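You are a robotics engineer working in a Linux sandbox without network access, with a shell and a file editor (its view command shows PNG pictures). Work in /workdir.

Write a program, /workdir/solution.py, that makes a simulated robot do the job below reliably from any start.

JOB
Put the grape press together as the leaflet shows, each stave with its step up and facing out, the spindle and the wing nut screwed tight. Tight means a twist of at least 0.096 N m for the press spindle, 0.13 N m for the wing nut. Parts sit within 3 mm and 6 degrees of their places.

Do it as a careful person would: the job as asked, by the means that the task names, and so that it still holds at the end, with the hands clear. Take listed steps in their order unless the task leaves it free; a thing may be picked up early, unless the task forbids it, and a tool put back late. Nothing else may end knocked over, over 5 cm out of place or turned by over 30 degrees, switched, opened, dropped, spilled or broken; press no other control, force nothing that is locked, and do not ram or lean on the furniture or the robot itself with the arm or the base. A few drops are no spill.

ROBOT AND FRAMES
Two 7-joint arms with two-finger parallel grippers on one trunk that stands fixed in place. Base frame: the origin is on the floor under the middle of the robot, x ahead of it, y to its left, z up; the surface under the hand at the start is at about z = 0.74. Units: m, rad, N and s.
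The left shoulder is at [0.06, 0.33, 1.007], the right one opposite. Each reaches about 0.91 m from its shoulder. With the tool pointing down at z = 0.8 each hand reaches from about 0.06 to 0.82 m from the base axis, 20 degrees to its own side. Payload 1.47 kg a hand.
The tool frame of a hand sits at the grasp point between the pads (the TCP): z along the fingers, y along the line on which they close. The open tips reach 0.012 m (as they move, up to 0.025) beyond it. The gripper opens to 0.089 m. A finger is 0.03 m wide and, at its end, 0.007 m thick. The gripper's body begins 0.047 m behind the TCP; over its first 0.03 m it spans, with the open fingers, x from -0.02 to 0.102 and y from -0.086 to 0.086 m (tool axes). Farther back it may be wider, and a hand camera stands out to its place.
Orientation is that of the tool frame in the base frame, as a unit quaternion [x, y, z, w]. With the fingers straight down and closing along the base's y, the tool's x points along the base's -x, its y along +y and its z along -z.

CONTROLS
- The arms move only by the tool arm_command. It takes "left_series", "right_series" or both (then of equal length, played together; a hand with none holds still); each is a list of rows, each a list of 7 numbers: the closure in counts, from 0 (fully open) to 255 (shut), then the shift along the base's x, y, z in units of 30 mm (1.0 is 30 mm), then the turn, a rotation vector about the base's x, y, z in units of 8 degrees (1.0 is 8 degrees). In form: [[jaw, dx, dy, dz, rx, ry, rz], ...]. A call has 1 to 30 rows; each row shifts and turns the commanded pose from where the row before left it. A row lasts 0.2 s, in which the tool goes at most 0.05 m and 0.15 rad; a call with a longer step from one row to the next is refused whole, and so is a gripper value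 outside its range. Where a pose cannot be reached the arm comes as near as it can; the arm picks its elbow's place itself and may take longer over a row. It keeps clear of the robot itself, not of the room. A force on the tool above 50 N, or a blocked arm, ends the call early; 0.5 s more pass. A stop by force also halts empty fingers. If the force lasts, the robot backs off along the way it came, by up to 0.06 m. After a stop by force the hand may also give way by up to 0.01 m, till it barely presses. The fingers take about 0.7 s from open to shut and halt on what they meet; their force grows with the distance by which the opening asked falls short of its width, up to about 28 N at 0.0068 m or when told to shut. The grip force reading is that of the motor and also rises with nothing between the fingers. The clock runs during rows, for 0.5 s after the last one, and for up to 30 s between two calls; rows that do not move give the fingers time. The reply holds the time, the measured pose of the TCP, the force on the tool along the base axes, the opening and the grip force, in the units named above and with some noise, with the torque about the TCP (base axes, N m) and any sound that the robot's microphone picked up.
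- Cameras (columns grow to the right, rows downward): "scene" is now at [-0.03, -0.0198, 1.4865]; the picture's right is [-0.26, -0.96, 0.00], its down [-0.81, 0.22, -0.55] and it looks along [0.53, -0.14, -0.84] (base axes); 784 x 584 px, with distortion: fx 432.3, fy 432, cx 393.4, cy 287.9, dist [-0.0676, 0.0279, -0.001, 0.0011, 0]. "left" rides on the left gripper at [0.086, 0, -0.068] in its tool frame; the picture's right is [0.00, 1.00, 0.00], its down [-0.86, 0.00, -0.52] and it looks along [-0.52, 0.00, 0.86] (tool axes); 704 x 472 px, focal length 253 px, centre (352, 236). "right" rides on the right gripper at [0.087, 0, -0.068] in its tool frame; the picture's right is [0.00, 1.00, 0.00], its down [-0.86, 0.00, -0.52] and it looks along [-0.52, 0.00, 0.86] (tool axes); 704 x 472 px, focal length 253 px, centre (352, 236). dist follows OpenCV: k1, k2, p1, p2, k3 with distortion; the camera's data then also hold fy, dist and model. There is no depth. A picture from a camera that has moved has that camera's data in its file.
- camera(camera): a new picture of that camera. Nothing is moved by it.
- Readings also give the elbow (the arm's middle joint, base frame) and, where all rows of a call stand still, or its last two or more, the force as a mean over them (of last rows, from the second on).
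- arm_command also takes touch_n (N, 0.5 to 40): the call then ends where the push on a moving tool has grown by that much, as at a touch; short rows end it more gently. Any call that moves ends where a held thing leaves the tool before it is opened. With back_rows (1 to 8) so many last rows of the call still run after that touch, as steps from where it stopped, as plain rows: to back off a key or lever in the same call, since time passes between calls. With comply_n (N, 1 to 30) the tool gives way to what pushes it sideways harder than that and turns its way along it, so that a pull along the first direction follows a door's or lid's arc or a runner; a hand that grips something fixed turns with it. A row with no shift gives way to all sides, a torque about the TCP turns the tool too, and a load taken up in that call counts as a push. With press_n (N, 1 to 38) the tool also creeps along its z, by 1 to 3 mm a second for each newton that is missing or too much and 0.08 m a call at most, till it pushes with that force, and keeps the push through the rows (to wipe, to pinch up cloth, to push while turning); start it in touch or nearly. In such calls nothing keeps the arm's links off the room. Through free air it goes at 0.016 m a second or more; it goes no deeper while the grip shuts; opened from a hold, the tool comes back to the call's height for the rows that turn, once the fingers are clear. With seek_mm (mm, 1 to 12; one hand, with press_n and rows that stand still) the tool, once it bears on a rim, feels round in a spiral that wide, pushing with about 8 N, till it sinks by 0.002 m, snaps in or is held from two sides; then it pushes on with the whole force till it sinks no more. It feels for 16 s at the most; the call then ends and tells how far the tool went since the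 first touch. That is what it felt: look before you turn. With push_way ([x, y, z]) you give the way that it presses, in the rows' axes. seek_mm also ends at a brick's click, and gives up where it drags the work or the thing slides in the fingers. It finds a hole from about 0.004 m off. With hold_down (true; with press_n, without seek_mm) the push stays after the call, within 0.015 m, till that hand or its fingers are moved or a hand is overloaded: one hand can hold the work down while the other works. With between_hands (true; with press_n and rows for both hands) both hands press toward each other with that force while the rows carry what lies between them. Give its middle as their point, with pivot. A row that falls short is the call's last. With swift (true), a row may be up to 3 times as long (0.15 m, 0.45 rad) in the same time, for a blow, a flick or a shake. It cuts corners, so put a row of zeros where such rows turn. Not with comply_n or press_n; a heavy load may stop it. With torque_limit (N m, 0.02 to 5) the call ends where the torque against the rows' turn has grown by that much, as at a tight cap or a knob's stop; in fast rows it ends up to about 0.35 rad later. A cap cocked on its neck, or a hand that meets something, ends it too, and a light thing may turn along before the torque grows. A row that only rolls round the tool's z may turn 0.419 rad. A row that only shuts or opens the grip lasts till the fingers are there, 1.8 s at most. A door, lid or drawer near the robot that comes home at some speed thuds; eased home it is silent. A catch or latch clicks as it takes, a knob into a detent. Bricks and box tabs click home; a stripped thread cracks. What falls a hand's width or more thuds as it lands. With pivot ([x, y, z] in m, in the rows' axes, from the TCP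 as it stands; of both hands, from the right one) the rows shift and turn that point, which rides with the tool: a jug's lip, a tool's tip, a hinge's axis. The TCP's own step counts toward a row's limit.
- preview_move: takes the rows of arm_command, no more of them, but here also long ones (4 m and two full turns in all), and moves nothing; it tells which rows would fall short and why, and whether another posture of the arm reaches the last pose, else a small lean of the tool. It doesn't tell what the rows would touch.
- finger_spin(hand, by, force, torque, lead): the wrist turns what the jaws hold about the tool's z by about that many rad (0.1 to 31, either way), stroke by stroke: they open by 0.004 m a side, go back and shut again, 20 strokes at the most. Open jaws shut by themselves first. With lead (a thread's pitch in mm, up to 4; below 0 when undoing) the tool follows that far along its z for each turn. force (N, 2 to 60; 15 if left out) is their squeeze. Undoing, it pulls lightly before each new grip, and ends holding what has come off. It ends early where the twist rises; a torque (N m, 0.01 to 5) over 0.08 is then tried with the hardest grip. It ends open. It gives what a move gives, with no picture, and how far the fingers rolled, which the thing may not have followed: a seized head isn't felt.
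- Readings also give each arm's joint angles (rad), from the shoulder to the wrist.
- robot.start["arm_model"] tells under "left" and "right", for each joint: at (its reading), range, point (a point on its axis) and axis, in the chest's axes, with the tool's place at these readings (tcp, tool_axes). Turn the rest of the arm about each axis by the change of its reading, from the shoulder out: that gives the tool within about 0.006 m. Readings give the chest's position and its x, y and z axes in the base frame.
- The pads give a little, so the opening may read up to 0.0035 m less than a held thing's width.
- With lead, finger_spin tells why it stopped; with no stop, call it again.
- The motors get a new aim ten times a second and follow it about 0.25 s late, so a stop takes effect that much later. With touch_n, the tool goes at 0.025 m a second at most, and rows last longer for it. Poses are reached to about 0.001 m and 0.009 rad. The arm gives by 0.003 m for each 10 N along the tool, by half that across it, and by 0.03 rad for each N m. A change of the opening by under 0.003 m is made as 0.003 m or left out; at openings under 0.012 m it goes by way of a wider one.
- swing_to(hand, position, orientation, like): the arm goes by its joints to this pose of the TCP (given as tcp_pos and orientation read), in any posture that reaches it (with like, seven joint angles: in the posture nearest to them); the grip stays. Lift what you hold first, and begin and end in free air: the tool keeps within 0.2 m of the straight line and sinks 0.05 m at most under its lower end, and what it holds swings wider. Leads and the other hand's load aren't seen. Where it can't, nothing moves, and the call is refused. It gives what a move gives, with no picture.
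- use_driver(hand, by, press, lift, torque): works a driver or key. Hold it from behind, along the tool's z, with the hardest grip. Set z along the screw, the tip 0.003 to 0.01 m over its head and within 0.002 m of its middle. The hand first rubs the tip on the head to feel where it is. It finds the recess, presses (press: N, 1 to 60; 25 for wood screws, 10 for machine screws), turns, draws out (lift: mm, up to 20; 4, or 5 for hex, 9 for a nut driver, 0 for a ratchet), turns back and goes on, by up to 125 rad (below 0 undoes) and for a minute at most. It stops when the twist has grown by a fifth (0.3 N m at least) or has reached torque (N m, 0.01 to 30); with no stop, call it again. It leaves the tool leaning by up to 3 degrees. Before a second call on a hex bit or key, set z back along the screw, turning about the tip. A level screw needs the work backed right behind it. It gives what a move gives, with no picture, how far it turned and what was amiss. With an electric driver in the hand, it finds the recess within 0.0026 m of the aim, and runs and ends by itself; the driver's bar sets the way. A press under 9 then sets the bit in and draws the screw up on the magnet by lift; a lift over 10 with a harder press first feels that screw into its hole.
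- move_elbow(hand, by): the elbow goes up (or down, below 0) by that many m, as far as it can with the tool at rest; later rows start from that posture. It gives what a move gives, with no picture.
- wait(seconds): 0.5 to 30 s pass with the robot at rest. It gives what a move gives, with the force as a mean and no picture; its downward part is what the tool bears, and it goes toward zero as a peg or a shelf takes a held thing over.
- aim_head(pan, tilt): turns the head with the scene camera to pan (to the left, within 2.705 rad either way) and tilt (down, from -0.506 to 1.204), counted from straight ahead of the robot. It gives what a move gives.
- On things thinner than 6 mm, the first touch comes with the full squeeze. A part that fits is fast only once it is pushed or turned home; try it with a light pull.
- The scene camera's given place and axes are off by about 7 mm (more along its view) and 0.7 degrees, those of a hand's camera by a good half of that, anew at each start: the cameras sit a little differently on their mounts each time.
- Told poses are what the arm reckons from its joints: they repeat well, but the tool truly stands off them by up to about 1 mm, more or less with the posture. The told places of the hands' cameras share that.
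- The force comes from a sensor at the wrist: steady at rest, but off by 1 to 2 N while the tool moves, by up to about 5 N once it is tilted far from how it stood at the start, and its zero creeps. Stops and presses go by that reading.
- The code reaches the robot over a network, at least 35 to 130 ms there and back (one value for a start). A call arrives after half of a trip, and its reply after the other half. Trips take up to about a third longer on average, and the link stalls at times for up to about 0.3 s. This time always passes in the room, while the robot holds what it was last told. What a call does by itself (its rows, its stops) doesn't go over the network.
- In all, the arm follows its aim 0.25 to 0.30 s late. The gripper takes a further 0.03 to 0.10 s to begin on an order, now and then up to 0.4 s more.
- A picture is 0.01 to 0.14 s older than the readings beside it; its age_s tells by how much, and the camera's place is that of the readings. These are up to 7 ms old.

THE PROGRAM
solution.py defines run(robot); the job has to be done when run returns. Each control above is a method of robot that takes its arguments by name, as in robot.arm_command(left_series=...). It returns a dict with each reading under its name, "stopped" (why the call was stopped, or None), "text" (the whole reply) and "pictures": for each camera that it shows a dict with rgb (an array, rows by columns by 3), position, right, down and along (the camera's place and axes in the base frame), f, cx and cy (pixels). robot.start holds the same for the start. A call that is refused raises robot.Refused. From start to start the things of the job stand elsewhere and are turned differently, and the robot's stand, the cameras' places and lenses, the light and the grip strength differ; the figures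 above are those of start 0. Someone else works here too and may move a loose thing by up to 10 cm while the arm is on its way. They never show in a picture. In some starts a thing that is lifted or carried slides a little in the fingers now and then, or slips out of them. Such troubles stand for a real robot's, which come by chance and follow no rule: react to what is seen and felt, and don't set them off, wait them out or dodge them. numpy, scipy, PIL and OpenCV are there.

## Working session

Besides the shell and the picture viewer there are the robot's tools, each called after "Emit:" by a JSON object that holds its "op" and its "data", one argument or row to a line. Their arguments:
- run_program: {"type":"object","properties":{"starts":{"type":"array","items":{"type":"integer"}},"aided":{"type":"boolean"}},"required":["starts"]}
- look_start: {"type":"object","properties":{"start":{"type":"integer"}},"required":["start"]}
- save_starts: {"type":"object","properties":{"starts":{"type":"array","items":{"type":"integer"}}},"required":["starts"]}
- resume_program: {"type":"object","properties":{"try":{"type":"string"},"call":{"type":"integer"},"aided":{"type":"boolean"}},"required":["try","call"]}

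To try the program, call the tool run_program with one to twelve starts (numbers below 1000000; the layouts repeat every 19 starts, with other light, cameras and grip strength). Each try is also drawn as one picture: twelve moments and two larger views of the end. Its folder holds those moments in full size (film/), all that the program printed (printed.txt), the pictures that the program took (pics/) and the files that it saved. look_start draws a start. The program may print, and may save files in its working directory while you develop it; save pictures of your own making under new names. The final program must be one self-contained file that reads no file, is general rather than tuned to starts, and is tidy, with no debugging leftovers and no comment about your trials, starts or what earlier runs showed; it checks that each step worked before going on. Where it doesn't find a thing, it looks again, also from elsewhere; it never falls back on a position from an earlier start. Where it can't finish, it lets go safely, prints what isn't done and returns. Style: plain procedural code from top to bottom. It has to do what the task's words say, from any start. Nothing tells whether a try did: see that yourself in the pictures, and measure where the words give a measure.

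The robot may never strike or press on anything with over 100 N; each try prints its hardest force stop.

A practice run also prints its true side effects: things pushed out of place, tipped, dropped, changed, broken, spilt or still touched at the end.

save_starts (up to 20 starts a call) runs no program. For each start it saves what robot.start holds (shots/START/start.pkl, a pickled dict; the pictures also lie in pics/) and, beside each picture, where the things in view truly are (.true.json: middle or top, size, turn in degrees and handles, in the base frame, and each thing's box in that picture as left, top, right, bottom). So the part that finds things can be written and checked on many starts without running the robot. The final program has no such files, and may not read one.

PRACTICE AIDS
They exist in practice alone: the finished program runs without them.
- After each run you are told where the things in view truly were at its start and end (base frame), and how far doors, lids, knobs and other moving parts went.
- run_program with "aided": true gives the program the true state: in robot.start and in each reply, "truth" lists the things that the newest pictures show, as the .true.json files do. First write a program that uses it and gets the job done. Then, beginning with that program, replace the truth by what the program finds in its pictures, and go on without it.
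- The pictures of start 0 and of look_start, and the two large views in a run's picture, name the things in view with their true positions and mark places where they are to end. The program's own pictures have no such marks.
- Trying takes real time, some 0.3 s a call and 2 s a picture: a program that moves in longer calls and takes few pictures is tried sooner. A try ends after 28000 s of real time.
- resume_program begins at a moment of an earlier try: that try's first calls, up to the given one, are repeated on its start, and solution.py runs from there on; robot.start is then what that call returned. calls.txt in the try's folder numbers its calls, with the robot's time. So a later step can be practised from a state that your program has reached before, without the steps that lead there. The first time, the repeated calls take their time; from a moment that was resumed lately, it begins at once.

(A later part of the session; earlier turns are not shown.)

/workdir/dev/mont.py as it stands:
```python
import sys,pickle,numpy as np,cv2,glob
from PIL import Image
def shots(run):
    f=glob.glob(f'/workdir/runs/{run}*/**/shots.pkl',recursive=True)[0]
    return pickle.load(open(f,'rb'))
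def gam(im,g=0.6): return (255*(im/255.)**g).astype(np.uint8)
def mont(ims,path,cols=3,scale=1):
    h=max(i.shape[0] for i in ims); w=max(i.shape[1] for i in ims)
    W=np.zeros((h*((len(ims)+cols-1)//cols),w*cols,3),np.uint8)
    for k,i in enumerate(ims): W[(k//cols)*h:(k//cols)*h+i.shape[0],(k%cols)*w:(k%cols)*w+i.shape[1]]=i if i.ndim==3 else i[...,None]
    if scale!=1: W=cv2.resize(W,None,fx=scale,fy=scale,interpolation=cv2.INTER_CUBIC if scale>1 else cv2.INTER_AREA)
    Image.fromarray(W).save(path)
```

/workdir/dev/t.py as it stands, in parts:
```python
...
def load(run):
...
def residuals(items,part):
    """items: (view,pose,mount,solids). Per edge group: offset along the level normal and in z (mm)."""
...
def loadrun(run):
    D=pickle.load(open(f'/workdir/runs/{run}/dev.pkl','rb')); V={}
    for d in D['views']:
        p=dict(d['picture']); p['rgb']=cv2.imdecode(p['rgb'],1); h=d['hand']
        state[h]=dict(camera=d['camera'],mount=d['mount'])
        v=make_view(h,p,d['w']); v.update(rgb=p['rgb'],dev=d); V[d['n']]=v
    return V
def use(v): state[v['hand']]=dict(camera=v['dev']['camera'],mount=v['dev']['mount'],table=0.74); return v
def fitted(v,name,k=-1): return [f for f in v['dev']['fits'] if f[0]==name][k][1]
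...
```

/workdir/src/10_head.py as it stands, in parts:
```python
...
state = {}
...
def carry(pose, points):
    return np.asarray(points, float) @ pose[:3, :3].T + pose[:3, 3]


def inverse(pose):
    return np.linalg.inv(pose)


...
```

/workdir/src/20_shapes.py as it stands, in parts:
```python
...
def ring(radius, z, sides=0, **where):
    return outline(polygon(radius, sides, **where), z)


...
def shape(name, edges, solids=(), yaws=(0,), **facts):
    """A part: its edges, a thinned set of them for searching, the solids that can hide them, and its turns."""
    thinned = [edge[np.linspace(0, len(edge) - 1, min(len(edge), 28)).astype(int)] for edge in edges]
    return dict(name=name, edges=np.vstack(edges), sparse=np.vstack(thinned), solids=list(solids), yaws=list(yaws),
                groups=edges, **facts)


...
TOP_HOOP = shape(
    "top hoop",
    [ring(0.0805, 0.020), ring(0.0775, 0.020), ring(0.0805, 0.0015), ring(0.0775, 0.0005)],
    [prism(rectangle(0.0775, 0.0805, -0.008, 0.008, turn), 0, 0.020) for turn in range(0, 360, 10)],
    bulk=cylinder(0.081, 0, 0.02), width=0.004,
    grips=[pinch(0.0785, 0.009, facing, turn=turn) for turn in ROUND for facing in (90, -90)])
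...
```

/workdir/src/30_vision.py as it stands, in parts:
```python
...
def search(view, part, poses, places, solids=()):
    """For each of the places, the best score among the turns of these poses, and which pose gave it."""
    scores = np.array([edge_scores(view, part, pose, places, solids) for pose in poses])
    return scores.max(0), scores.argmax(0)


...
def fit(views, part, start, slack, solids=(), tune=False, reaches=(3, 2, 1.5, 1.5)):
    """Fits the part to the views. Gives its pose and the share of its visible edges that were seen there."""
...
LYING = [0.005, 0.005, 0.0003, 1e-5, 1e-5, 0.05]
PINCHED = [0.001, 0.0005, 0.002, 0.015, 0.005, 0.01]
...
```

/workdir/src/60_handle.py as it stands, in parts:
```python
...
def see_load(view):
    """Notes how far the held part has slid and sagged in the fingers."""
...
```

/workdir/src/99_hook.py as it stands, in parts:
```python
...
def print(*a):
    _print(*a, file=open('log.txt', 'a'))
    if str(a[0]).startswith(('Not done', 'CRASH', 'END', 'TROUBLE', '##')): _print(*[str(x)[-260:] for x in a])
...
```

```bash
cd /workdir && grep -A75 "STEP 20" runs/030_start142/log.txt | cut -c1-175 | grep -v "set_in/rise\|put_on/set_in\|screw_on_nut/set_in" | head -70; echo ......; grep -B16 -A8 "TROUBLE c748" runs/030_start142/log.txt | cut -c1-175
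```

```text
STEP 20 the wing nut  call 569 cpu 63
 c570 1092 l travel/swing [250.3 98.2 976.5|-122.3 t0.3] F[0.0, 0.0, 0.4] T[-0.01, 0.02, 0.0] w58.3 
 c571 1095 l sight/travel [250.4 98.3 848.2|-122.2 t0.2] F[0.1, 0.2, 0.3] T[-0.04, 0.03, 0.0] w58.3 
 c572 1096 l sight/set_jaws [250.4 98.2 848.2|-122.2 t0.2] F[0.2, 0.1, 0.3] T[-0.03, 0.05, 0.0] w47.3 
   FIT v573 sight/refit wing nut [248.5 99.9 740.4|81.1 t0.0] q0.88 moved [-0.2 -0.3 0.2|-0.1 t0.0]
 c574 1098 l fetch/grasp [248.3 100.6 813.3|-121.6 t0.3] F[0.1, 0.4, 0.4] T[-0.07, 0.04, 0.0] w47.3 
 c575 1100 l fetch/grasp [248.6 100.1 783.6|-121.6 t0.3] F[-0.2, 0.1, 0.2] T[-0.02, -0.01, 0.01] w47.3 
 c576 1102 l fetch/grasp [248.7 99.7 773.7|-121.6 t0.3] F[-0.2, 0.3, 0.4] T[-0.06, -0.01, 0.01] w47.3 
 c577 1104 l grasp/set_jaws [248.6 99.7 772.7|-121.2 t0.1] F[-0.5, 0.5, 0.6] T[-0.02, 0.0, 0.0] w27.5 
 c578 1105 l grasp/rise [248.2 100.3 793.8|-121.2 t0.3] F[-0.2, 0.2, -1.5] T[-0.03, -0.01, 0.0] w27.5 
 c579 1108 l bring/travel [248.5 99.8 989.8|-121.2 t0.3] F[-0.1, 0.1, -1.4] T[-0.02, -0.01, 0.0] w27.5 
 c580 1113 l travel/swing [461.2 -39.7 989.3|112.2 t0.4] F[0.0, -0.1, -1.5] T[0.0, 0.0, 0.0] w27.5 
  HELD wing nut [-0.4  0.4  1.8] tilt 1.1
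   FIT v582 bring/see_press press [461.2 -40.1 739.4|-0.5 t0.0] q0.75 moved [0.1 -0.3 -0.8|-0.3 t0.0]
 c585 1122 l sink/rise [460.2 -40.8 956.3|113.1 t1.1] F[0.6, -0.8, -1.1] T[-0.05, 0.0, 0.01] w27.5 ['stopped in row 18 (left hand): TOUCH']
 c588 1127 l sink/rise [459.7 -38.8 958.6|113.1 t1.1] F[-0.3, 0.1, 0.4] T[-0.02, 0.0, 0.01] w27.5 ['stopped in row 8 (left hand): TOUCH']
 c591 1133 l sink/rise [461.7 -40.7 956.5|113.1 t1.1] F[0.3, -2.6, 0.3] T[-0.12, 0.02, 0.02] w27.5 ['stopped in row 12 (left hand): TOUCH']
 c594 1138 l sink/rise [458.3 -40.9 958.5|113.1 t1.2] F[-0.2, 0.2, 0.4] T[-0.03, 0.0, 0.01] w27.5 ['stopped in row 8 (left hand): TOUCH']
 c597 1143 l sink/rise [461.5 -42.6 956.1|113.1 t1.1] F[0.0, 0.2, -1.4] T[-0.05, 0.02, 0.01] w27.5 ['stopped in row 12 (left hand): TOUCH']
 c600 1148 l sink/rise [459.1 -37.0 958.7|113.1 t1.2] F[-0.2, 0.2, 0.4] T[-0.02, 0.02, 0.0] w27.5 ['stopped in row 8 (left hand): TOUCH']
 c603 1154 l sink/rise [457.6 -39.0 958.7|113.1 t1.2] F[-0.3, 0.4, 0.4] T[-0.05, 0.02, 0.01] w27.5 ['stopped in row 10 (left hand): TOUCH']
 c606 1159 l sink/rise [462.5 -39.4 958.9|113.1 t1.2] F[-0.4, 0.2, 0.5] T[-0.03, 0.0, 0.0] w27.5 ['stopped in row 10 (left hand): TOUCH']
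 c609 1165 l sink/rise [460.1 -42.1 955.9|113.1 t1.1] F[0.7, 0.5, -1.2] T[-0.01, -0.03, 0.01] w27.5 ['stopped in row 13 (left hand): TOUCH']
 c612 1170 l sink/rise [457.8 -37.3 958.7|113.1 t1.2] F[-0.2, 0.3, 0.2] T[-0.05, 0.01, 0.01] w27.5 ['stopped in row 8 (left hand): TOUCH']
 c615 1175 l sink/rise [461.1 -37.0 958.7|113.1 t1.2] F[-0.2, 0.4, 0.5] T[-0.03, 0.05, 0.01] w27.5 ['stopped in row 10 (left hand): TOUCH']
 c618 1181 l sink/rise [460.0 -42.5 956.0|113.3 t1.1] F[0.6, 2.1, -0.8] T[0.04, -0.04, 0.01] w27.5 ['stopped in row 12 (left hand): TOUCH']
 c621 1186 l sink/rise [460.8 -45.1 958.8|113.1 t1.1] F[-0.1, 0.4, 0.5] T[-0.02, 0.04, 0.01] w27.5 ['stopped in row 8 (left hand): TOUCH']
 c624 1191 l sink/rise [463.9 -42.3 958.8|113.1 t1.1] F[-0.3, 0.3, 0.5] T[-0.02, 0.01, 0.01] w27.5 ['stopped in row 10 (left hand): TOUCH']
 c627 1197 l sink/rise [457.9 -35.4 958.8|113.1 t1.1] F[-0.2, 0.0, 0.3] T[-0.01, 0.0, 0.01] w27.5 ['stopped in row 10 (left hand): TOUCH']
 c630 1202 l sink/rise [457.7 -43.2 958.6|113.1 t1.1] F[-0.2, 0.2, 0.5] T[-0.01, -0.01, 0.01] w27.5 ['stopped in row 10 (left hand): TOUCH']
 c633 1208 l sink/rise [460.7 -34.8 958.9|113.1 t1.1] F[-0.1, 0.4, 0.6] T[-0.04, 0.04, 0.0] w27.5 ['stopped in row 9 (left hand): TOUCH']
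 c636 1214 l sink/rise [463.4 -44.4 958.7|113.1 t1.1] F[-0.3, 0.3, 0.7] T[-0.03, 0.01, 0.01] w27.5 ['stopped in row 11 (left hand): TOUCH']
 c639 1219 l sink/rise [456.3 -41.4 958.6|113.1 t1.1] F[-0.3, 0.2, 0.3] T[-0.03, 0.0, 0.02] w27.5 ['stopped in row 10 (left hand): TOUCH']
 c642 1224 l sink/rise [455.1 -38.6 958.4|113.1 t1.1] F[-0.1, 0.2, 0.5] T[-0.05, 0.02, 0.01] w27.5 ['stopped in row 10 (left hand): TOUCH']
--
STEP 20 the wing nut  call 717 cpu 64
 c718 1370 l sight/travel [248.3 99.6 974.9|-120.3 t1.2] F[-0.1, 0.0, 0.3] T[-0.02, 0.0, 0.01] w37.3 
 c719 1371 l travel/swing [248.0 99.7 975.5|-121.3 t0.2] F[-0.2, 0.1, 0.3] T[-0.02, -0.01, 0.01] w37.3 
 c720 1374 l sight/travel [248.4 100.0 848.0|-121.3 t0.1] F[-0.1, 0.2, 0.2] T[-0.03, 0.0, 0.01] w37.3 
 c721 1375 l sight/set_jaws [248.4 100.0 848.0|-121.3 t0.2] F[0.0, 0.1, 0.4] T[-0.02, 0.01, 0.01] w47.3 
   FIT v722 sight/refit wing nut [247.8 99.9 740.2|82.7 t0.0] q0.90 moved [-0.0 -0.4 0.1|0.6 t0.0]
 c723 1377 l fetch/grasp [247.6 100.3 812.7|-119.9 t0.2] F[0.0, 0.1, 0.6] T[-0.02, 0.01, 0.01] w47.3 
 c724 1379 l fetch/grasp [248.1 100.0 783.1|-119.9 t0.2] F[0.1, 0.1, 0.5] T[-0.03, 0.03, 0.02] w47.3 
 c725 1381 l fetch/grasp [248.3 99.5 773.0|-119.9 t0.2] F[-0.2, 0.0, 0.6] T[-0.01, -0.02, 0.02] w47.3 
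 c726 1383 l grasp/set_jaws [248.3 99.5 773.0|-119.9 t0.3] F[-0.2, 0.0, 0.3] T[0.01, -0.03, 0.01] w27.5 
 c727 1384 l grasp/rise [247.9 100.2 793.1|-119.9 t0.2] F[0.1, 0.0, -1.4] T[-0.01, 0.03, 0.01] w27.5 
 c728 1387 l bring/travel [248.0 100.0 988.1|-120.0 t0.2] F[-0.1, -0.1, -1.1] T[0.0, 0.0, 0.02] w27.5 
 c729 1392 l travel/swing [461.1 -40.2 988.4|112.2 t0.3] F[-0.1, -0.1, -1.2] T[0.0, 0.0, 0.02] w27.5 
  HELD wing nut [-2.4  0.3  4.8] tilt 1.0
   FIT v731 bring/see_press press [460.8 -40.2 739.6|-0.5 t0.0] q0.74 moved [-0.4 -0.1 -0.5|-0.0 t0.0]
 c734 1401 l sink/rise [458.9 -38.3 959.0|112.7 t1.2] F[-0.1, 0.2, 0.3] T[-0.02, -0.02, 0.01] w27.5 ['stopped in row 18 (left hand): TOUCH']
 c737 1406 l sink/rise [458.7 -36.3 959.1|112.7 t1.2] F[-0.5, 0.2, 0.6] T[-0.01, -0.01, 0.01] w27.5 ['stopped in row 10 (left hand): TOUCH']
 c740 1412 l sink/rise [457.0 -37.7 959.0|112.7 t1.2] F[-0.2, 0.3, 0.5] T[-0.04, 0.01, 0.01] w27.5 ['stopped in row 10 (left hand): TOUCH']
 c743 1417 l sink/rise [460.8 -41.3 955.1|112.7 t1.1] F[1.1, -0.7, -0.6] T[-0.04, -0.03, 0.02] w27.5 
 c744 1418 l sink/rise [460.6 -41.2 955.1|112.7 t1.3] F[2.4, -1.0, -0.6] T[-0.05, -0.09, 0.01] w27.5 
  SET wing nut left calls 13 off [-3.3  0.3 -1.6]
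 c745 1420 l screw_down/set_jaws [460.6 -41.2 955.1|112.7 t1.3] F[2.4, -1.2, -0.7] T[-0.03, -0.1, 0.01] w27.5 
 c746 1423 l stroke/turn [461.4 -40.8 953.7|-67.6 t0.8] F[2.8, -0.9, -0.7] T[-0.04, -0.12, 0.02] w27.5 
 c747 1424 l sink/rise [461.4 -40.8 953.7|-67.6 t0.8] F[2.9, -0.9, -0.7] T[-0.04, -0.11, 0.02] w27.5 
 c748 1427 l screw_down/rise [460.1 -41.0 958.6|-67.3 t1.0] F[-0.1, 0.2, -1.2] T[-0.03, 0.0, 0.01] w27.5 
TROUBLE c748 the thread of the wing nut didn't catch
 c749 1428 l put_down/travel [459.9 -41.4 993.4|-67.3 t1.0] F[-0.4, 0.1, -1.2] T[-0.02, -0.05, 0.01] w27.5 
 c750 1430 l travel/swing [247.9 97.5 993.6|-119.4 t1.1] F[-0.3, 0.0, -1.2] T[-0.01, -0.03, 0.02] w27.5 
 c751 1434 l put_down/travel [247.6 97.7 807.7|-119.3 t1.1] F[-0.3, 0.3, -1.1] T[-0.04, -0.03, 0.02] w27.5 
 c752 1436 l put_down/set_in [247.7 97.1 785.2|-119.3 t1.1] F[-0.2, 0.1, -0.9] T[-0.02, -0.02, 0.02] w27.5 
 c753 1437 l put_down/set_in [247.8 97.0 785.3|-119.3 t1.1] F[-0.1, 0.2, -1.1] T[-0.04, 0.0, 0.02] w27.5 
 c754 1440 l sink/rise [247.5 97.4 775.5|-119.3 t1.1] F[-0.2, 0.1, -1.1] T[-0.02, -0.01, 0.01] w27.5 
 c755 1442 l sink/rise [247.4 97.5 775.0|-119.3 t1.1] F[-0.2, 0.0, -1.0] T[-0.01, -0.01, 0.02] w27.5 
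  SET wing nut left calls 4 off [-0.2  0.1 -2.7]
 c756 1443 l let_go/set_jaws [247.4 97.5 775.0|-119.3 t1.1] F[-0.1, 0.2, 0.6] T[-0.04, 0.0, 0.02] w37.3 
......
 c734 1401 l sink/rise [458.9 -38.3 959.0|112.7 t1.2] F[-0.1, 0.2, 0.3] T[-0.02, -0.02, 0.01] w27.5 ['stopped in row 18 (left hand): TOUCH']
 c735 1403 l set_in/rise [458.5 -38.3 965.2|112.7 t1.2] F[-0.1, 0.1, -1.4] T[-0.03, 0.01, 0.02] w27.5 
 c736 1404 l screw_on_nut/set_in [458.7 -36.1 964.8|112.7 t1.2] F[-0.2, 0.1, -1.2] T[-0.03, -0.02, 0.02] w27.5 
 c737 1406 l sink/rise [458.7 -36.3 959.1|112.7 t1.2] F[-0.5, 0.2, 0.6] T[-0.01, -0.01, 0.01] w27.5 ['stopped in row 10 (left hand): TOUCH']
 c738 1408 l set_in/rise [458.5 -36.3 965.3|112.7 t1.2] F[-0.2, 0.0, -1.4] T[-0.01, -0.01, 0.01] w27.5 
 c739 1409 l screw_on_nut/set_in [457.6 -37.2 964.7|112.7 t1.2] F[-0.2, 0.1, -1.3] T[-0.03, -0.01, 0.01] w27.5 
 c740 1412 l sink/rise [457.0 -37.7 959.0|112.7 t1.2] F[-0.2, 0.3, 0.5] T[-0.04, 0.01, 0.01] w27.5 ['stopped in row 10 (left hand): TOUCH']
 c741 1413 l set_in/rise [457.0 -37.3 965.3|112.7 t1.2] F[-0.3, 0.0, -1.4] T[-0.02, -0.03, 0.01] w27.5 
 c742 1414 l screw_on_nut/set_in [460.2 -41.3 965.1|112.7 t1.2] F[0.0, 0.0, -1.4] T[-0.02, 0.01, 0.01] w27.5 
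 c743 1417 l sink/rise [460.8 -41.3 955.1|112.7 t1.1] F[1.1, -0.7, -0.6] T[-0.04, -0.03, 0.02] w27.5 
 c744 1418 l sink/rise [460.6 -41.2 955.1|112.7 t1.3] F[2.4, -1.0, -0.6] T[-0.05, -0.09, 0.01] w27.5 
  SET wing nut left calls 13 off [-3.3  0.3 -1.6]
 c745 1420 l screw_down/set_jaws [460.6 -41.2 955.1|112.7 t1.3] F[2.4, -1.2, -0.7] T[-0.03, -0.1, 0.01] w27.5 
 c746 1423 l stroke/turn [461.4 -40.8 953.7|-67.6 t0.8] F[2.8, -0.9, -0.7] T[-0.04, -0.12, 0.02] w27.5 
 c747 1424 l sink/rise [461.4 -40.8 953.7|-67.6 t0.8] F[2.9, -0.9, -0.7] T[-0.04, -0.11, 0.02] w27.5 
 c748 1427 l screw_down/rise [460.1 -41.0 958.6|-67.3 t1.0] F[-0.1, 0.2, -1.2] T[-0.03, 0.0, 0.01] w27.5 
TROUBLE c748 the thread of the wing nut didn't catch
 c749 1428 l put_down/travel [459.9 -41.4 993.4|-67.3 t1.0] F[-0.4, 0.1, -1.2] T[-0.02, -0.05, 0.01] w27.5 
 c750 1430 l travel/swing [247.9 97.5 993.6|-119.4 t1.1] F[-0.3, 0.0, -1.2] T[-0.01, -0.03, 0.02] w27.5 
 c751 1434 l put_down/travel [247.6 97.7 807.7|-119.3 t1.1] F[-0.3, 0.3, -1.1] T[-0.04, -0.03, 0.02] w27.5 
 c752 1436 l put_down/set_in [247.7 97.1 785.2|-119.3 t1.1] F[-0.2, 0.1, -0.9] T[-0.02, -0.02, 0.02] w27.5 
 c753 1437 l put_down/set_in [247.8 97.0 785.3|-119.3 t1.1] F[-0.1, 0.2, -1.1] T[-0.04, 0.0, 0.02] w27.5 
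 c754 1440 l sink/rise [247.5 97.4 775.5|-119.3 t1.1] F[-0.2, 0.1, -1.1] T[-0.02, -0.01, 0.01] w27.5 
 c755 1442 l sink/rise [247.4 97.5 775.0|-119.3 t1.1] F[-0.2, 0.0, -1.0] T[-0.01, -0.01, 0.02] w27.5 
  SET wing nut left calls 4 off [-0.2  0.1 -2.7]
```

```bash
cd /workdir && for r in runs/030_start*; do echo $r $(grep "SET wing\|HELD wing" $r/log.txt | sed 's/  SET wing nut//; s/  HELD wing nut/H/' | tr '\n' ' '); done; grep -B14 -A12 "TROUBLE c716" runs/030_start147/log.txt | cut -c1-175 | head -5;  grep -A24 "STEP 20" runs/030_start147/log.txt | cut -c1-175
```

```text
runs/030_start133 H [-0.5 -0.1 0.5] tilt 0.4 right calls 4 off [0.4 0.2 0.8]
runs/030_start134 H [ 1.3 -0.2 0.5] tilt 0.5 right calls 4 off [-0. -0.3 -0. ]
runs/030_start135 H [ 0.1 -0.4 1.2] tilt 0.4 right calls 4 off [ 0.1 0.6 -0. ]
runs/030_start136 H [ 1.1 -0. 0.9] tilt 0.3 right calls 4 off [-0.2 0.5 0.2]
runs/030_start137 H [0.2 0.1 0.8] tilt 0.4 right calls 4 off [-0.2 0.2 0.3]
runs/030_start138 H [-0.1 0. 1. ] tilt 0.6 right calls 4 off [-0.3 -0.2 0. ]
runs/030_start140 H [-0.1 -0.2 0.8] tilt 0.2 right calls 4 off [-0.2 0. 0. ]
runs/030_start142 H [-0.4 0.4 1.8] tilt 1.1 left calls 126 off [ 3.8 -6.4 4.5] left calls 4 off [-0.1 0.1 -2.6] H [-2.4 0.3 4.8] tilt 1.0 left calls 13 off [-3.3 0.3 -1.6] left calls 4 off [-0.2 0.1 -2.7] H [0.7 0.7 0.9] tilt 0.8 left calls 4 off [-0.5 1. -0.9]
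runs/030_start143 H [ 0.5 -0.5 0.8] tilt 0.4 right calls 4 off [-0.3 0. -0.2]
runs/030_start147 H [-0.6 -0.3 1.1] tilt 0.3 right calls 129 off [ 2.8 -5.8 6.2] right calls 4 off [-0.3 0. -1. ] H [-0.6 0.1 1.2] tilt 0.6 right calls 4 off [-0.7 -0.2 0.1]
runs/030_start150 H [ 0.2 -0.7 0.8] tilt 0.4 right calls 4 off [-0.5 -0.9 -0. ]
runs/030_start151 H [-0.9 -0.2 0.8] tilt 0.4 right calls 4 off [-1.4 -0.7 0.3]
 c703 1321 r screw_on_nut/set_in [465.2 -97.0 964.4|171.2 t0.4] F[-0.3, -0.1, -1.2] T[0.01, -0.06, 0.01] w27.7 
 c704 1324 r sink/rise [464.8 -96.8 958.3|171.2 t0.4] F[-0.8, -0.3, 0.1] T[0.02, -0.09, 0.02] w27.7 ['stopped in row 10 (right hand): TOUCH']
 c705 1325 r set_in/rise [464.5 -97.1 964.3|171.2 t0.4] F[-0.7, -0.2, -1.4] T[0.03, -0.13, 0.01] w27.7 
 c706 1327 r screw_on_nut/set_in [473.5 -87.1 964.3|171.2 t0.4] F[-0.8, -0.2, -1.6] T[0.02, -0.14, 0.01] w27.7 
 c707 1330 r sink/rise [473.7 -87.4 958.4|171.2 t0.3] F[-0.8, -0.3, 0.5] T[0.01, -0.09, 0.01] w27.7 ['stopped in row 11 (right hand): TOUCH']
STEP 20 the wing nut  call 573 cpu 50
 c574 1080 l travel/swing [299.8 360.3 1100.3|-0.1 t0.3] F[-0.9, 0.8, 0.4] T[-0.1, -0.12, 0.01] w58.5 
 c575 1084 r travel/swing [251.2 -2.8 976.9|-94.1 t0.1] F[-0.6, -0.3, 0.2] T[0.03, -0.1, 0.02] w45.6 
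 c576 1087 r sight/travel [251.4 -2.6 847.2|-94.1 t0.2] F[-0.4, -0.1, -0.1] T[0.01, -0.07, 0.02] w45.6 
 c577 1088 r sight/set_jaws [251.5 -2.6 847.3|-94.1 t0.1] F[-0.3, -0.1, 0.0] T[0.0, -0.07, 0.02] w48.7 
   FIT v578 sight/refit wing nut [249.4 0.1 739.2|-69.4 t0.0] q0.77 moved [0.1 -0.0 0.1|0.3 t0.0]
 c579 1090 r fetch/grasp [249.2 -0.5 812.3|-91.9 t0.1] F[-0.5, -0.2, 0.0] T[0.02, -0.09, 0.02] w48.7 
 c580 1093 r fetch/grasp [249.2 0.1 782.4|-91.9 t0.1] F[-0.9, -0.3, 0.3] T[0.04, -0.15, 0.02] w48.7 
 c581 1094 r fetch/grasp [249.4 0.4 772.3|-91.9 t0.1] F[-0.5, -0.3, 0.2] T[0.04, -0.09, 0.02] w48.7 
 c582 1096 r grasp/set_jaws [249.3 0.4 772.4|-91.9 t0.1] F[-1.2, -0.4, 0.2] T[0.0, -0.11, 0.01] w27.7 
 c583 1098 r grasp/rise [248.9 -0.2 792.5|-91.9 t0.1] F[-0.4, -0.3, -1.7] T[0.04, -0.07, 0.01] w27.7 
 c584 1100 r bring/travel [249.6 -0.1 990.5|-91.9 t0.1] F[-0.5, -0.1, -1.5] T[0.01, -0.09, 0.02] w27.7 
 c585 1106 r travel/swing [465.6 -91.1 989.6|171.2 t0.1] F[-0.5, -0.3, -1.5] T[0.03, -0.07, 0.01] w27.7 
  HELD wing nut [-0.6 -0.3  1.1] tilt 0.3
   FIT v587 bring/see_press press [467.1 -91.5 738.5|-1.3 t0.0] q0.67 moved [0.3 0.1 -0.6|-0.1 t0.0]
 c588 1111 r screw_on_nut/set_in [466.3 -91.9 967.7|171.2 t0.2] F[-0.5, -0.1, -1.4] T[0.02, -0.09, 0.02] w27.7 
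 c589 1112 r screw_on_nut/set_in [467.4 -90.4 967.2|171.2 t0.2] F[-0.4, -0.1, -1.4] T[0.01, -0.08, 0.02] w27.7 
 c590 1116 r sink/rise [467.2 -91.1 954.8|171.2 t0.0] F[-0.9, -1.0, -1.9] T[0.03, -0.08, 0.02] w27.7 ['stopped in row 16 (right hand): TOUCH']
 c591 1118 r set_in/rise [467.1 -90.9 962.3|171.2 t0.2] F[-0.3, -0.2, -1.7] T[0.03, -0.06, 0.01] w27.7 
 c592 1119 r screw_on_nut/set_in [464.9 -90.6 961.6|171.2 t0.2] F[-0.4, -0.1, -1.6] T[0.01, -0.08, 0.02] w27.7 
 c593 1121 r sink/rise [466.1 -91.4 954.8|171.2 t0.1] F[0.7, -0.2, -1.3] T[-0.02, -0.14, 0.02] w27.7 ['stopped in row 10 (right hand): TOUCH']
 c594 1123 r set_in/rise [465.3 -91.0 961.4|171.2 t0.2] F[-0.5, -0.1, -1.6] T[0.01, -0.08, 0.02] w27.7 
 c595 1124 r screw_on_nut/set_in [464.1 -90.5 961.5|171.2 t0.2] F[-0.5, 0.0, -1.4] T[-0.01, -0.08, 0.02] w27.7 
 c596 1126 r sink/rise [464.2 -90.7 958.7|171.2 t0.2] F[-0.7, -0.4, 0.2] T[0.04, -0.09, 0.02] w27.7 ['stopped in row 7 (right hand): TOUCH']
 c597 1127 r set_in/rise [463.9 -89.9 964.7|171.2 t0.2] F[-0.5, -0.2, -1.7] T[0.03, -0.09, 0.01] w27.7 
--
STEP 20 the wing nut  call 725 cpu 52
 c726 1373 r sight/travel [249.1 -0.1 974.7|-91.6 t0.4] F[-0.4, -0.1, 0.0] T[0.01, -0.09, 0.0] w37.2 
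 c727 1374 r travel/swing [249.9 0.2 974.6|-91.6 t0.2] F[-0.6, -0.2, 0.3] T[0.03, -0.11, 0.01] w37.2 
 c728 1376 r sight/travel [249.4 0.0 847.1|-91.6 t0.1] F[-0.4, -0.3, 0.5] T[0.03, -0.08, 0.01] w37.2 
 c729 1378 r sight/set_jaws [249.4 0.0 847.1|-91.7 t0.1] F[-0.6, -0.2, 0.5] T[0.02, -0.1, 0.01] w47.3 
   FIT v730 sight/refit wing nut [249.4 0.2 739.1|-68.4 t0.0] q0.72 moved [-0.1 -0.0 0.0|0.0 t0.0]
 c731 1380 r fetch/grasp [249.6 -0.5 812.3|-91.1 t0.1] F[-0.6, -0.2, 0.3] T[0.03, -0.11, 0.01] w47.3 
 c732 1382 r fetch/grasp [249.8 -0.2 781.8|-91.1 t0.1] F[-0.4, -0.1, 0.1] T[0.01, -0.08, 0.01] w47.3 
 c733 1384 r fetch/grasp [249.6 0.2 772.2|-91.1 t0.1] F[-0.6, -0.6, 0.4] T[0.08, -0.11, 0.01] w47.3 
 c734 1385 r grasp/set_jaws [249.6 0.3 772.2|-90.6 t0.3] F[-1.0, -0.6, 0.3] T[0.07, -0.07, 0.02] w27.7 
 c735 1387 r grasp/rise [249.5 0.2 792.5|-90.6 t0.2] F[-0.5, -0.4, -1.4] T[0.07, -0.09, 0.01] w27.7 
 c736 1389 r bring/travel [249.5 -0.2 987.9|-90.6 t0.1] F[-0.7, -0.1, -1.3] T[0.01, -0.12, 0.01] w27.7 
 c737 1396 r travel/swing [467.7 -92.1 987.6|170.9 t0.3] F[-0.7, -0.2, -1.3] T[0.03, -0.13, 0.01] w27.7 
  HELD wing nut [-0.6  0.1  1.2] tilt 0.6
   FIT v739 bring/see_press press [466.9 -91.5 738.3|-1.3 t0.0] q0.66 moved [-0.2 -0.0 -0.8|0.0 t0.0]
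 c740 1400 r screw_on_nut/set_in [466.1 -91.5 967.1|171.5 t0.6] F[-0.5, -0.2, -1.2] T[0.02, -0.1, 0.02] w27.7 
 c741 1401 r screw_on_nut/set_in [466.1 -91.5 967.3|171.5 t0.6] F[-0.3, -0.2, -1.1] T[0.02, -0.07, 0.02] w27.7 
 c742 1406 r sink/rise [466.9 -91.4 952.2|171.5 t0.5] F[-1.4, -0.4, -0.1] T[0.02, -0.11, 0.02] w27.7 ['stopped in row 18 (right hand): TOUCH']
 c743 1407 r sink/rise [467.0 -91.4 952.2|171.5 t0.5] F[-2.4, -1.1, 3.8] T[0.01, -0.06, 0.03] w27.7 
  SET wing nut right calls 4 off [-0.7 -0.2  0.1]
 c744 1408 r screw_down/set_jaws [467.0 -91.4 952.2|171.5 t0.5] F[-2.3, -1.2, 3.8] T[0.02, -0.04, 0.03] w27.7 
 c745 1412 r stroke/turn [466.6 -91.8 951.3|-8.3 t0.6] F[-2.0, -1.5, 3.4] T[0.0, -0.07, 0.03] w27.7 
 c746 1413 r sink/rise [466.6 -91.9 951.3|-8.3 t0.6] F[-0.9, -0.6, 0.5] T[0.03, -0.14, 0.01] w27.7 
 c747 1414 r screw_down/rise [466.5 -91.9 951.3|-8.3 t0.6] F[-0.6, -0.5, -3.1] T[-0.01, -0.11, 0.0] w27.7 ['stopped in row 5 (right hand): TOUCH']
 c748 1415 r sink/rise [466.5 -91.9 951.3|-8.4 t0.6] F[-0.3, -0.2, -2.7] T[0.01, -0.11, 0.01] w27.7 
```

```bash
cd /workdir && cat > dev/t30.py <<'E'
exec(open('/workdir/dev/t.py').read())
import os,re
A=[]
for d in sorted(glob.glob('/workdir/runs/02[57]_start*')+glob.glob('/workdir/runs/03*_start*')):
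    if not os.path.exists(d+'/dev.pkl'): continue
    D=pickle.load(open(d+'/dev.pkl','rb'))
    k=max(D['snaps']); s=pickle.loads(D['snaps'][k])
    b={p['name']:q for p,q in s['built']}
    if 'top hoop' not in b: continue
    L=open(d+'/log.txt').read().split('\n')
    i=[i for i,l in enumerate(L) if 'SET top hoop' in l][-1]
    c=int(re.search(r' c(\d+)',L[i-1])[1]); h,T,F,_=D['poses'][c]
    H=[l for l in L if 'HELD top' in l][-1]
    u=(T[:3,3]-s['press'][:3,3])[:2]; r=np.linalg.norm(u); u/=r; v=np.array([-u[1],u[0]])
    off=(s['press'][:3,:3]@b['top hoop'][:3,3])[:2]*1000; ph=(s['press'][:3,:3]@b['pocket hoop'][:3,3])[:2]*1000
    A.append([off@u,off@v])
    print(os.path.basename(d)[4:],h[0],'dir %4.0f r %.1f'%(np.degrees(np.arctan2(u[1],u[0])),r*1000),'off',off,'|%.1f| toward hand %.1f across %.1f'%(np.hypot(*off),off@u,off@v),'ph',ph,L[i][19:],H[15:])
print(np.mean(A,0),np.std(A,0))
E
python3 dev/t30.py
```

```text
start100 l dir  136 r 80.8 off [-1.44  0.24] |1.5| toward hand 1.2 across 0.8 ph [0.49 0.03]  calls 4 off [ 0.3  0.9 -1.5]  [-0.4 -0.1  3.5] tilt 2.0
start101 l dir  150 r 79.5 off [-0.04 -0.43] |0.4| toward hand -0.2 across 0.4 ph [ 0.65 -0.75]  calls 4 off [-0.4  0.9 -1.1]  [-1.7  0.8  3.1] tilt 1.3
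start103 l dir  135 r 78.8 off [-0.86  1.41] |1.7| toward hand 1.6 across -0.4 ph [0.05 0.44]  calls 4 off [-0.2  0.3 -1.6]  [-1.8  0.9  2.5] tilt 1.4
start104 l dir  133 r 80.6 off [-0.22  0.61] |0.7| toward hand 0.6 across -0.3 ph [-0.39 -0.46]  calls 4 off [-0.1  0.4 -1.1]  [ 1.4 -0.3  3. ] tilt 1.6
start105 l dir  149 r 78.8 off [-0.77 -1.55] |1.7| toward hand -0.1 across 1.7 ph [-0.18 -0.42]  calls 4 off [-0.3 -0.  -0.2]  [0. 0. 0.] tilt 0.0
start106 l dir  135 r 79.0 off [-0.32 -0.43] |0.5| toward hand -0.1 across 0.5 ph [ 0.32 -0.22]  calls 4 off [-0.5  0.6 -0.8]  [-1.9  0.5  2.4] tilt 1.7
start107 l dir  150 r 78.9 off [-0.37  1.2 ] |1.3| toward hand 0.9 across -0.9 ph [0.51 0.55]  calls 4 off [-0.1  0.4 -1.8]  [-2.5  1.2  3.2] tilt 1.4
start108 l dir  135 r 82.4 off [-0.26  0.93] |1.0| toward hand 0.8 across -0.5 ph [ 0.33 -0.54]  calls 4 off [ 0.4  0.3 -1.6]  [-1.7  0.9 11.8] tilt 3.4
start109 l dir  132 r 80.8 off [-1.11  0.46] |1.2| toward hand 1.1 across 0.5 ph [-0.22  0.19]  calls 4 off [ 0.   0.  -1.2]  [ 2.1 -0.8  3. ] tilt 1.7
start112 l dir  134 r 80.4 off [-0.13  1.07] |1.1| toward hand 0.9 across -0.6 ph [ 0.7  -0.75]  calls 4 off [ 0.1 -0.3 -0.2]  [2.1 1.4 2.7] tilt 2.4
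start114 r dir -180 r 79.6 off [-0.63 -0.32] |0.7| toward hand 0.6 across 0.3 ph [0.34 0.55] t calls 4 off [ 0.4  0.1 -0.3]  [0.8 0.1 3.4] tilt 1.4
start120 l dir  150 r 78.5 off [0.12 0.55] |0.6| toward hand 0.2 across -0.5 ph [-0.18  0.41]  calls 4 off [-0.1  0.1 -0.9]  [0.2 1.4 2. ] tilt 1.1
start121 l dir  152 r 80.3 off [-1.69 -1.32] |2.1| toward hand 0.9 across 2.0 ph [-0.11 -0.35]  calls 4 off [ 0.1 -0.  -1.3]  [-1.9 -0.5  3.6] tilt 2.0
start122 l dir  135 r 80.2 off [-1.89  0.22] |1.9| toward hand 1.5 across 1.2 ph [-0.09  0.58]  calls 4 off [ 0.3  0.1 -1. ]  [ 0.4 -0.2  2.4] tilt 1.4
start123 l dir  134 r 79.8 off [-1.02 -0.15] |1.0| toward hand 0.6 across 0.8 ph [0.06 0.05]  calls 4 off [-0.1 -0.  -1.1]  [ 0.3 -0.2  3.3] tilt 1.6
start124 l dir  150 r 78.0 off [-0.27  1.35] |1.4| toward hand 0.9 across -1.0 ph [-0.   -0.03]  calls 4 off [-0.1 -0.3 -1. ]  [0.4 1.  4.6] tilt 1.2
start125 l dir  134 r 78.3 off [-0.03  1.6 ] |1.6| toward hand 1.2 across -1.1 ph [0.12 0.37]  calls 4 off [-0.3 -0.4 -1.3]  [0.7 1.5 4.1] tilt 2.3
start126 l dir  149 r 79.5 off [-0.88  1.25] |1.5| toward hand 1.4 across -0.6 ph [-0.14  0.36]  calls 4 off [ 0.2  0.6 -1.9]  [-0.6  0.9  3.1] tilt 1.5
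start127 l dir  136 r 78.5 off [-0.2   1.24] |1.3| toward hand 1.0 across -0.8 ph [-0.05  0.49]  calls 4 off [ 0.2  0.  -1.6]  [-1.3  1.   3. ] tilt 1.3
start128 l dir  134 r 79.3 off [ 0.01 -0.39] |0.4| toward hand -0.3 across 0.3 ph [-0.39  0.17]  calls 4 off [ 0.3 -0.1  0.3]  [-0.6  0.9  1.8] tilt 2.0
start129 l dir  135 r 79.9 off [-1.92  0.03] |1.9| toward hand 1.4 across 1.3 ph [-0.03  0.43]  calls 4 off [ 0.2 -0.  -1.4]  [-1.7 -0.   4.3] tilt 2.2
start130 l dir  150 r 78.6 off [-0.   -0.49] |0.5| toward hand -0.2 across 0.4 ph [ 0.19 -0.08]  calls 4 off [ 0.1 -0.5 -0.9]  [0.3 0.5 2.7] tilt 1.4
start131 l dir  137 r 79.4 off [-1.06 -0.46] |1.2| toward hand 0.5 across 1.1 ph [ 0.5  -0.68]  calls 4 off [ 0.4  0.2 -1.3]  [-2.7  0.1  3.1] tilt 1.6
start133 r dir -180 r 77.9 off [0.45 0.36] |0.6| toward hand -0.5 across -0.4 ph [-0.18  0.43] t calls 4 off [-0.2 -0.6 -0.3]  [-0.3  0.4  2.6] tilt 2.1
start134 l dir  134 r 80.6 off [-0.85  0.18] |0.9| toward hand 0.7 across 0.5 ph [-0.09 -0.75]  calls 4 off [-0.9  0.3 -1.2]  [-1.  -0.5  3.5] tilt 1.7
start135 l dir  150 r 79.0 off [ 0.33 -0.1 ] |0.3| toward hand -0.3 across -0.1 ph [ 0.87 -0.41]  calls 4 off [-0.2  0.  -0.7]  [-0.3  0.8  3.6] tilt 1.9
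start136 l dir  139 r 81.2 off [-1.44 -0.47] |1.5| toward hand 0.8 across 1.3 ph [-0.16 -0.76]  calls 4 off [-0.   0.7 -0.4]  [-1.8 -0.5  3.3] tilt 2.2
start137 l dir  135 r 80.3 off [-1.23 -0.12] |1.2| toward hand 0.8 across 1.0 ph [-0.16 -0.23]  calls 4 off [-0.   0.2 -1.2]  [-1.8  0.   3.9] tilt 2.0
start138 l dir  133 r 78.5 off [-0.4   1.58] |1.6| toward hand 1.4 across -0.8 ph [-0.07  0.41]  calls 4 off [-0.9  0.1 -0.9]  [1.9 0.5 2.8] tilt 1.0
start140 l dir  149 r 78.9 off [0.07 1.66] |1.7| toward hand 0.8 across -1.5 ph [ 0.45 -0.83]  calls 4 off [-1.1  0.4 -1.1]  [-2.   1.   2.1] tilt 1.3
start142 l dir  134 r 79.2 off [-0.14  2.3 ] |2.3| toward hand 1.8 across -1.5 ph [0.35 0.13]  calls 4 off [-0.4  0.4 -1.1]  [0.3 0.8 5.3] tilt 0.9
start143 l dir  149 r 78.4 off [ 0.44 -0.33] |0.6| toward hand -0.6 across 0.1 ph [ 0.48 -0.22]  calls 4 off [-0.3 -0.4 -1.1]  [-0.4  1.2  3.1] tilt 1.6
start147 l dir  134 r 79.0 off [0.24 1.52] |1.5| toward hand 0.9 across -1.2 ph [ 0.54 -0.23]  calls 4 off [-0.  -0.8 -1. ]  [-0.3  1.   3.2] tilt 1.4
start150 l dir  136 r 78.6 off [0.12 0.67] |0.7| toward hand 0.4 across -0.6 ph [0.95 0.07]  calls 4 off [-0.9  0.1 -1. ]  [-1.6  1.2  5.3] tilt 1.5
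start151 l dir  150 r 78.4 off [-0.82  1.35] |1.6| toward hand 1.4 across -0.8 ph [ 0.65 -0.87]  calls 4 off [ 0.4 -0.2 -1.4]  [-0.3  0.9  5.5] tilt 1.2
[0.68 0.02] [0.63 0.91]
```

```bash
cd /workdir && ls runs/030_start140/film && python3 - <<'E'
import cv2,glob,numpy as np
ims=[]
for r in sorted(glob.glob('/workdir/runs/030_start*')):
    f=sorted(glob.glob(r+'/film/*'))
    print(r[-3:],[x.split('/')[-1] for x in f[-3:]],cv2.imread(f[-1]).shape)
    break
E
```

```text
00_0s.png
01_37s.png
02_97s.png
03_163s.png
04_229s.png
05_354s.png
06_491s.png
07_749s.png
08_876s.png
09_1027s.png
10_1264s.png
11_1410s.png
133 ['09_977s.png', '10_1206s.png', '11_1364s.png'] (400, 640, 3)
```

```bash
cd /workdir && cat > dev/t31.py <<'E'
exec(open('/workdir/dev/t.py').read())
import os,re
S=[];C=[];H=[];ims=[]
for d in sorted(glob.glob('/workdir/runs/030_start*')):
    r=os.path.basename(d); V=loadrun(r)
    ks=[n for n,v in V.items() if any(f[0]=='top hoop' and 'sight' in f[3] for f in v['dev']['fits'])]
    n=ks[-1]; nb=min(k for k in V if k>n); nc=min(k for k in V if k>nb)
    for n_,L in ((n,S),(nc,C)):
        v=use(V[n_]); L.append((v,fitted(v,'top hoop'),v['dev']['mount'],[]))
    v=use(V[nb]); H.append((r,v))
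pickle.dump((S,C,H),open('/tmp/hoop.pkl','wb'))
print('table'); residuals(S,TOP_HOOP); print('seat'); residuals(C,TOP_HOOP)
print([round(c[1][2,3]*1000-fitted(c[0],'press')[2,3]*1000,1) for c in C])
E
python3 dev/t31.py
```

```text
table
0 p0 [80.47  2.1  20.  ] out,z [-0.22  0.03] n 2398 vis 2509 close 0.75 mad 0.34
1 p0 [77.47  2.1  20.  ] out,z [-0.15 -0.38] n 2398 vis 2406 close 0.73 mad 0.32
2 p0 [80.47  2.1   1.5 ] out,z [-0.2   0.67] n 791 vis 794 close 0.82 mad 0.23
3 p0 [77.47  2.1   0.5 ] out,z [-0.47  1.25] n 1669 vis 1671 close 0.69 mad 0.30
seat
0 p0 [80.47  2.1  20.  ] out,z [-0.04  0.14] n 2451 vis 2527 close 0.74 mad 0.34
1 p0 [77.47  2.1  20.  ] out,z [-0.05 -0.1 ] n 2411 vis 2418 close 0.89 mad 0.26
2 p0 [80.47  2.1   1.5 ] out,z [0.18 1.73] n 802 vis 804 close 0.84 mad 0.29
3 p0 [77.47  2.1   0.5 ] out,z [-0.29  1.41] n 1329 vis 1706 close 0.40 mad 0.53
[np.float64(126.0), np.float64(126.0), np.float64(126.3), np.float64(126.0), np.float64(126.4), np.float64(126.1), np.float64(126.1), np.float64(126.4), np.float64(126.3), np.float64(126.1), np.float64(126.0), np.float64(126.4)]
```

```bash
cd /workdir && cat > dev/t32.py <<'E'
exec(open('/workdir/dev/t.py').read())
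import os,re
if not os.path.exists('/tmp/hoop2.pkl'):
  R=[]
  for d in sorted(glob.glob('/workdir/runs/02[57]_start*')+glob.glob('/workdir/runs/030_start*')):
    r=os.path.basename(d); L=open(d+'/log.txt').read().split('\n')
    I=[i for i,l in enumerate(L) if 'SET top hoop' in l]
    if not I: continue
    V=loadrun(r); D=pickle.load(open(d+'/dev.pkl','rb'))
    cs=int(re.search(r' c(\d+)',L[I[-1]-1])[1])
    n=max(n for n,v in V.items() if n<cs and any(f[0]=='top hoop' and 'sight' in f[3] for f in v['dev']['fits']))
    nb=min(k for k in V if k>n); nc=min(k for k in V if k>nb)
    Tg=D['poses'][n+3][1]; P=fitted(V[n],'top hoop')
    held=inverse(Tg)@P; held[:3,:3]=np.diag([1,-1,-1.]); held[1,3]=np.sign(held[1,3])*0.0785
    R.append(dict(r=r,held=held,v=V[nb],press=fitted(V[nb],'press'),T=D['poses'][cs][1],vc=V[nc],hoop=fitted(V[nc],'top hoop'),pressc=fitted(V[nc],'press')))
  pickle.dump(R,open('/tmp/hoop2.pkl','wb'))
R=pickle.load(open('/tmp/hoop2.pkl','rb'))
TR={133:(-1.9,0),134:(-.9,1),135:(.1,0),136:(-1.5,-.7),137:(-.9,0),138:(-.9,2),140:(.1,3),142:(-.3,2),143:(.1,0),147:(-.2,2.2),150:(-.9,1),151:(-1.9,2)}
def test(tag,edges,slack=PINCHED):
    global PINCHED
    keep=PINCHED; PINCHED=slack
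    part=dict(TOP_HOOP,**{k:v for k,v in shape('top hoop',edges).items() if k in('edges','sparse')}); A=[];B=[];C=[];E=[]
    for x in R:
        v=use(x['v']); h=v['hand']; state[h]['load']=dict(part=part,held=x['held'].copy()); see_load(v); held=state[h]['load']['held']; s=np.sign(held[1,3])
        pin=carry(held,carry(inverse(x['held']),[0,0,0.025]))-[0,0,0.025]
        A.append([(held-x['held'])[0,3],pin[1]*s,pin[2]])
        pred=(x['T']@held)[:3,3]-x['press'][:3,3]
        vc=use(x['vc']); p,_=fit([vc],part,x['hoop'],LYING); got=p[:3,3]-x['pressc'][:3,3]
        ax=np.c_[x['T'][:3,0],-s*x['T'][:3,1]]
        B.append((got-pred)@ax); k=int(x['r'].split('start')[1])
        if k in TR: C.append((np.r_[TR[k],0]*1e-3-pred*[1,1,0])@ax); E.append((np.r_[TR[k],0]*1e-3-got*[1,1,0])@ax)
    f=lambda a:'%s+-%s'%(np.median(a,0)*1e3,np.std(a,0)*1e3)
    print(tag,'held',np.median(A,0)*1e3,'| confirm-pred (x,toward)',f(B),'| truth-pred',f(C),'| truth-confirm',f(E)); PINCHED=keep
test('now',TOP_HOOP['groups'])
test('top',[ring(0.0805,0.02),ring(0.0775,0.02)])
test('raised',[ring(0.0804,0.02),ring(0.0774,0.02),ring(0.0804,0.0025),ring(0.0772,0.0018)])
test('smaller',[ring(0.0802,0.02),ring(0.0772,0.02),ring(0.0802,0.0025),ring(0.077,0.0018)])
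E
time python3 dev/t32.py
```

```text
now held [-0.52 -0.3   1.  ] | confirm-pred (x,toward) [0.15 0.77]+-[0.84 0.65] | truth-pred [0.21 1.19]+-[1.   1.04] | truth-confirm [-0.02  0.69]+-[0.45 0.68]
top held [-0.34 -0.39  0.75] | confirm-pred (x,toward) [0.39 1.03]+-[0.96 0.77] | truth-pred [0.41 1.36]+-[1.04 1.15] | truth-confirm [-0.07  0.64]+-[0.46 0.67]
raised held [-0.27 -0.6   0.88] | confirm-pred (x,toward) [0.08 0.46]+-[0.86 0.68] | truth-pred [0.07 0.84]+-[0.97 1.01] | truth-confirm [-0.16  0.56]+-[0.47 0.7 ]
smaller held [-0.06 -0.56  0.8 ] | confirm-pred (x,toward) [-0.02  0.42]+-[0.77 0.67] | truth-pred [-0.12  0.71]+-[1.01 0.95] | truth-confirm [-0.09  0.54]+-[0.46 0.67]
real	6m30.666s
user	6m26.430s
sys	0m2.750s
```

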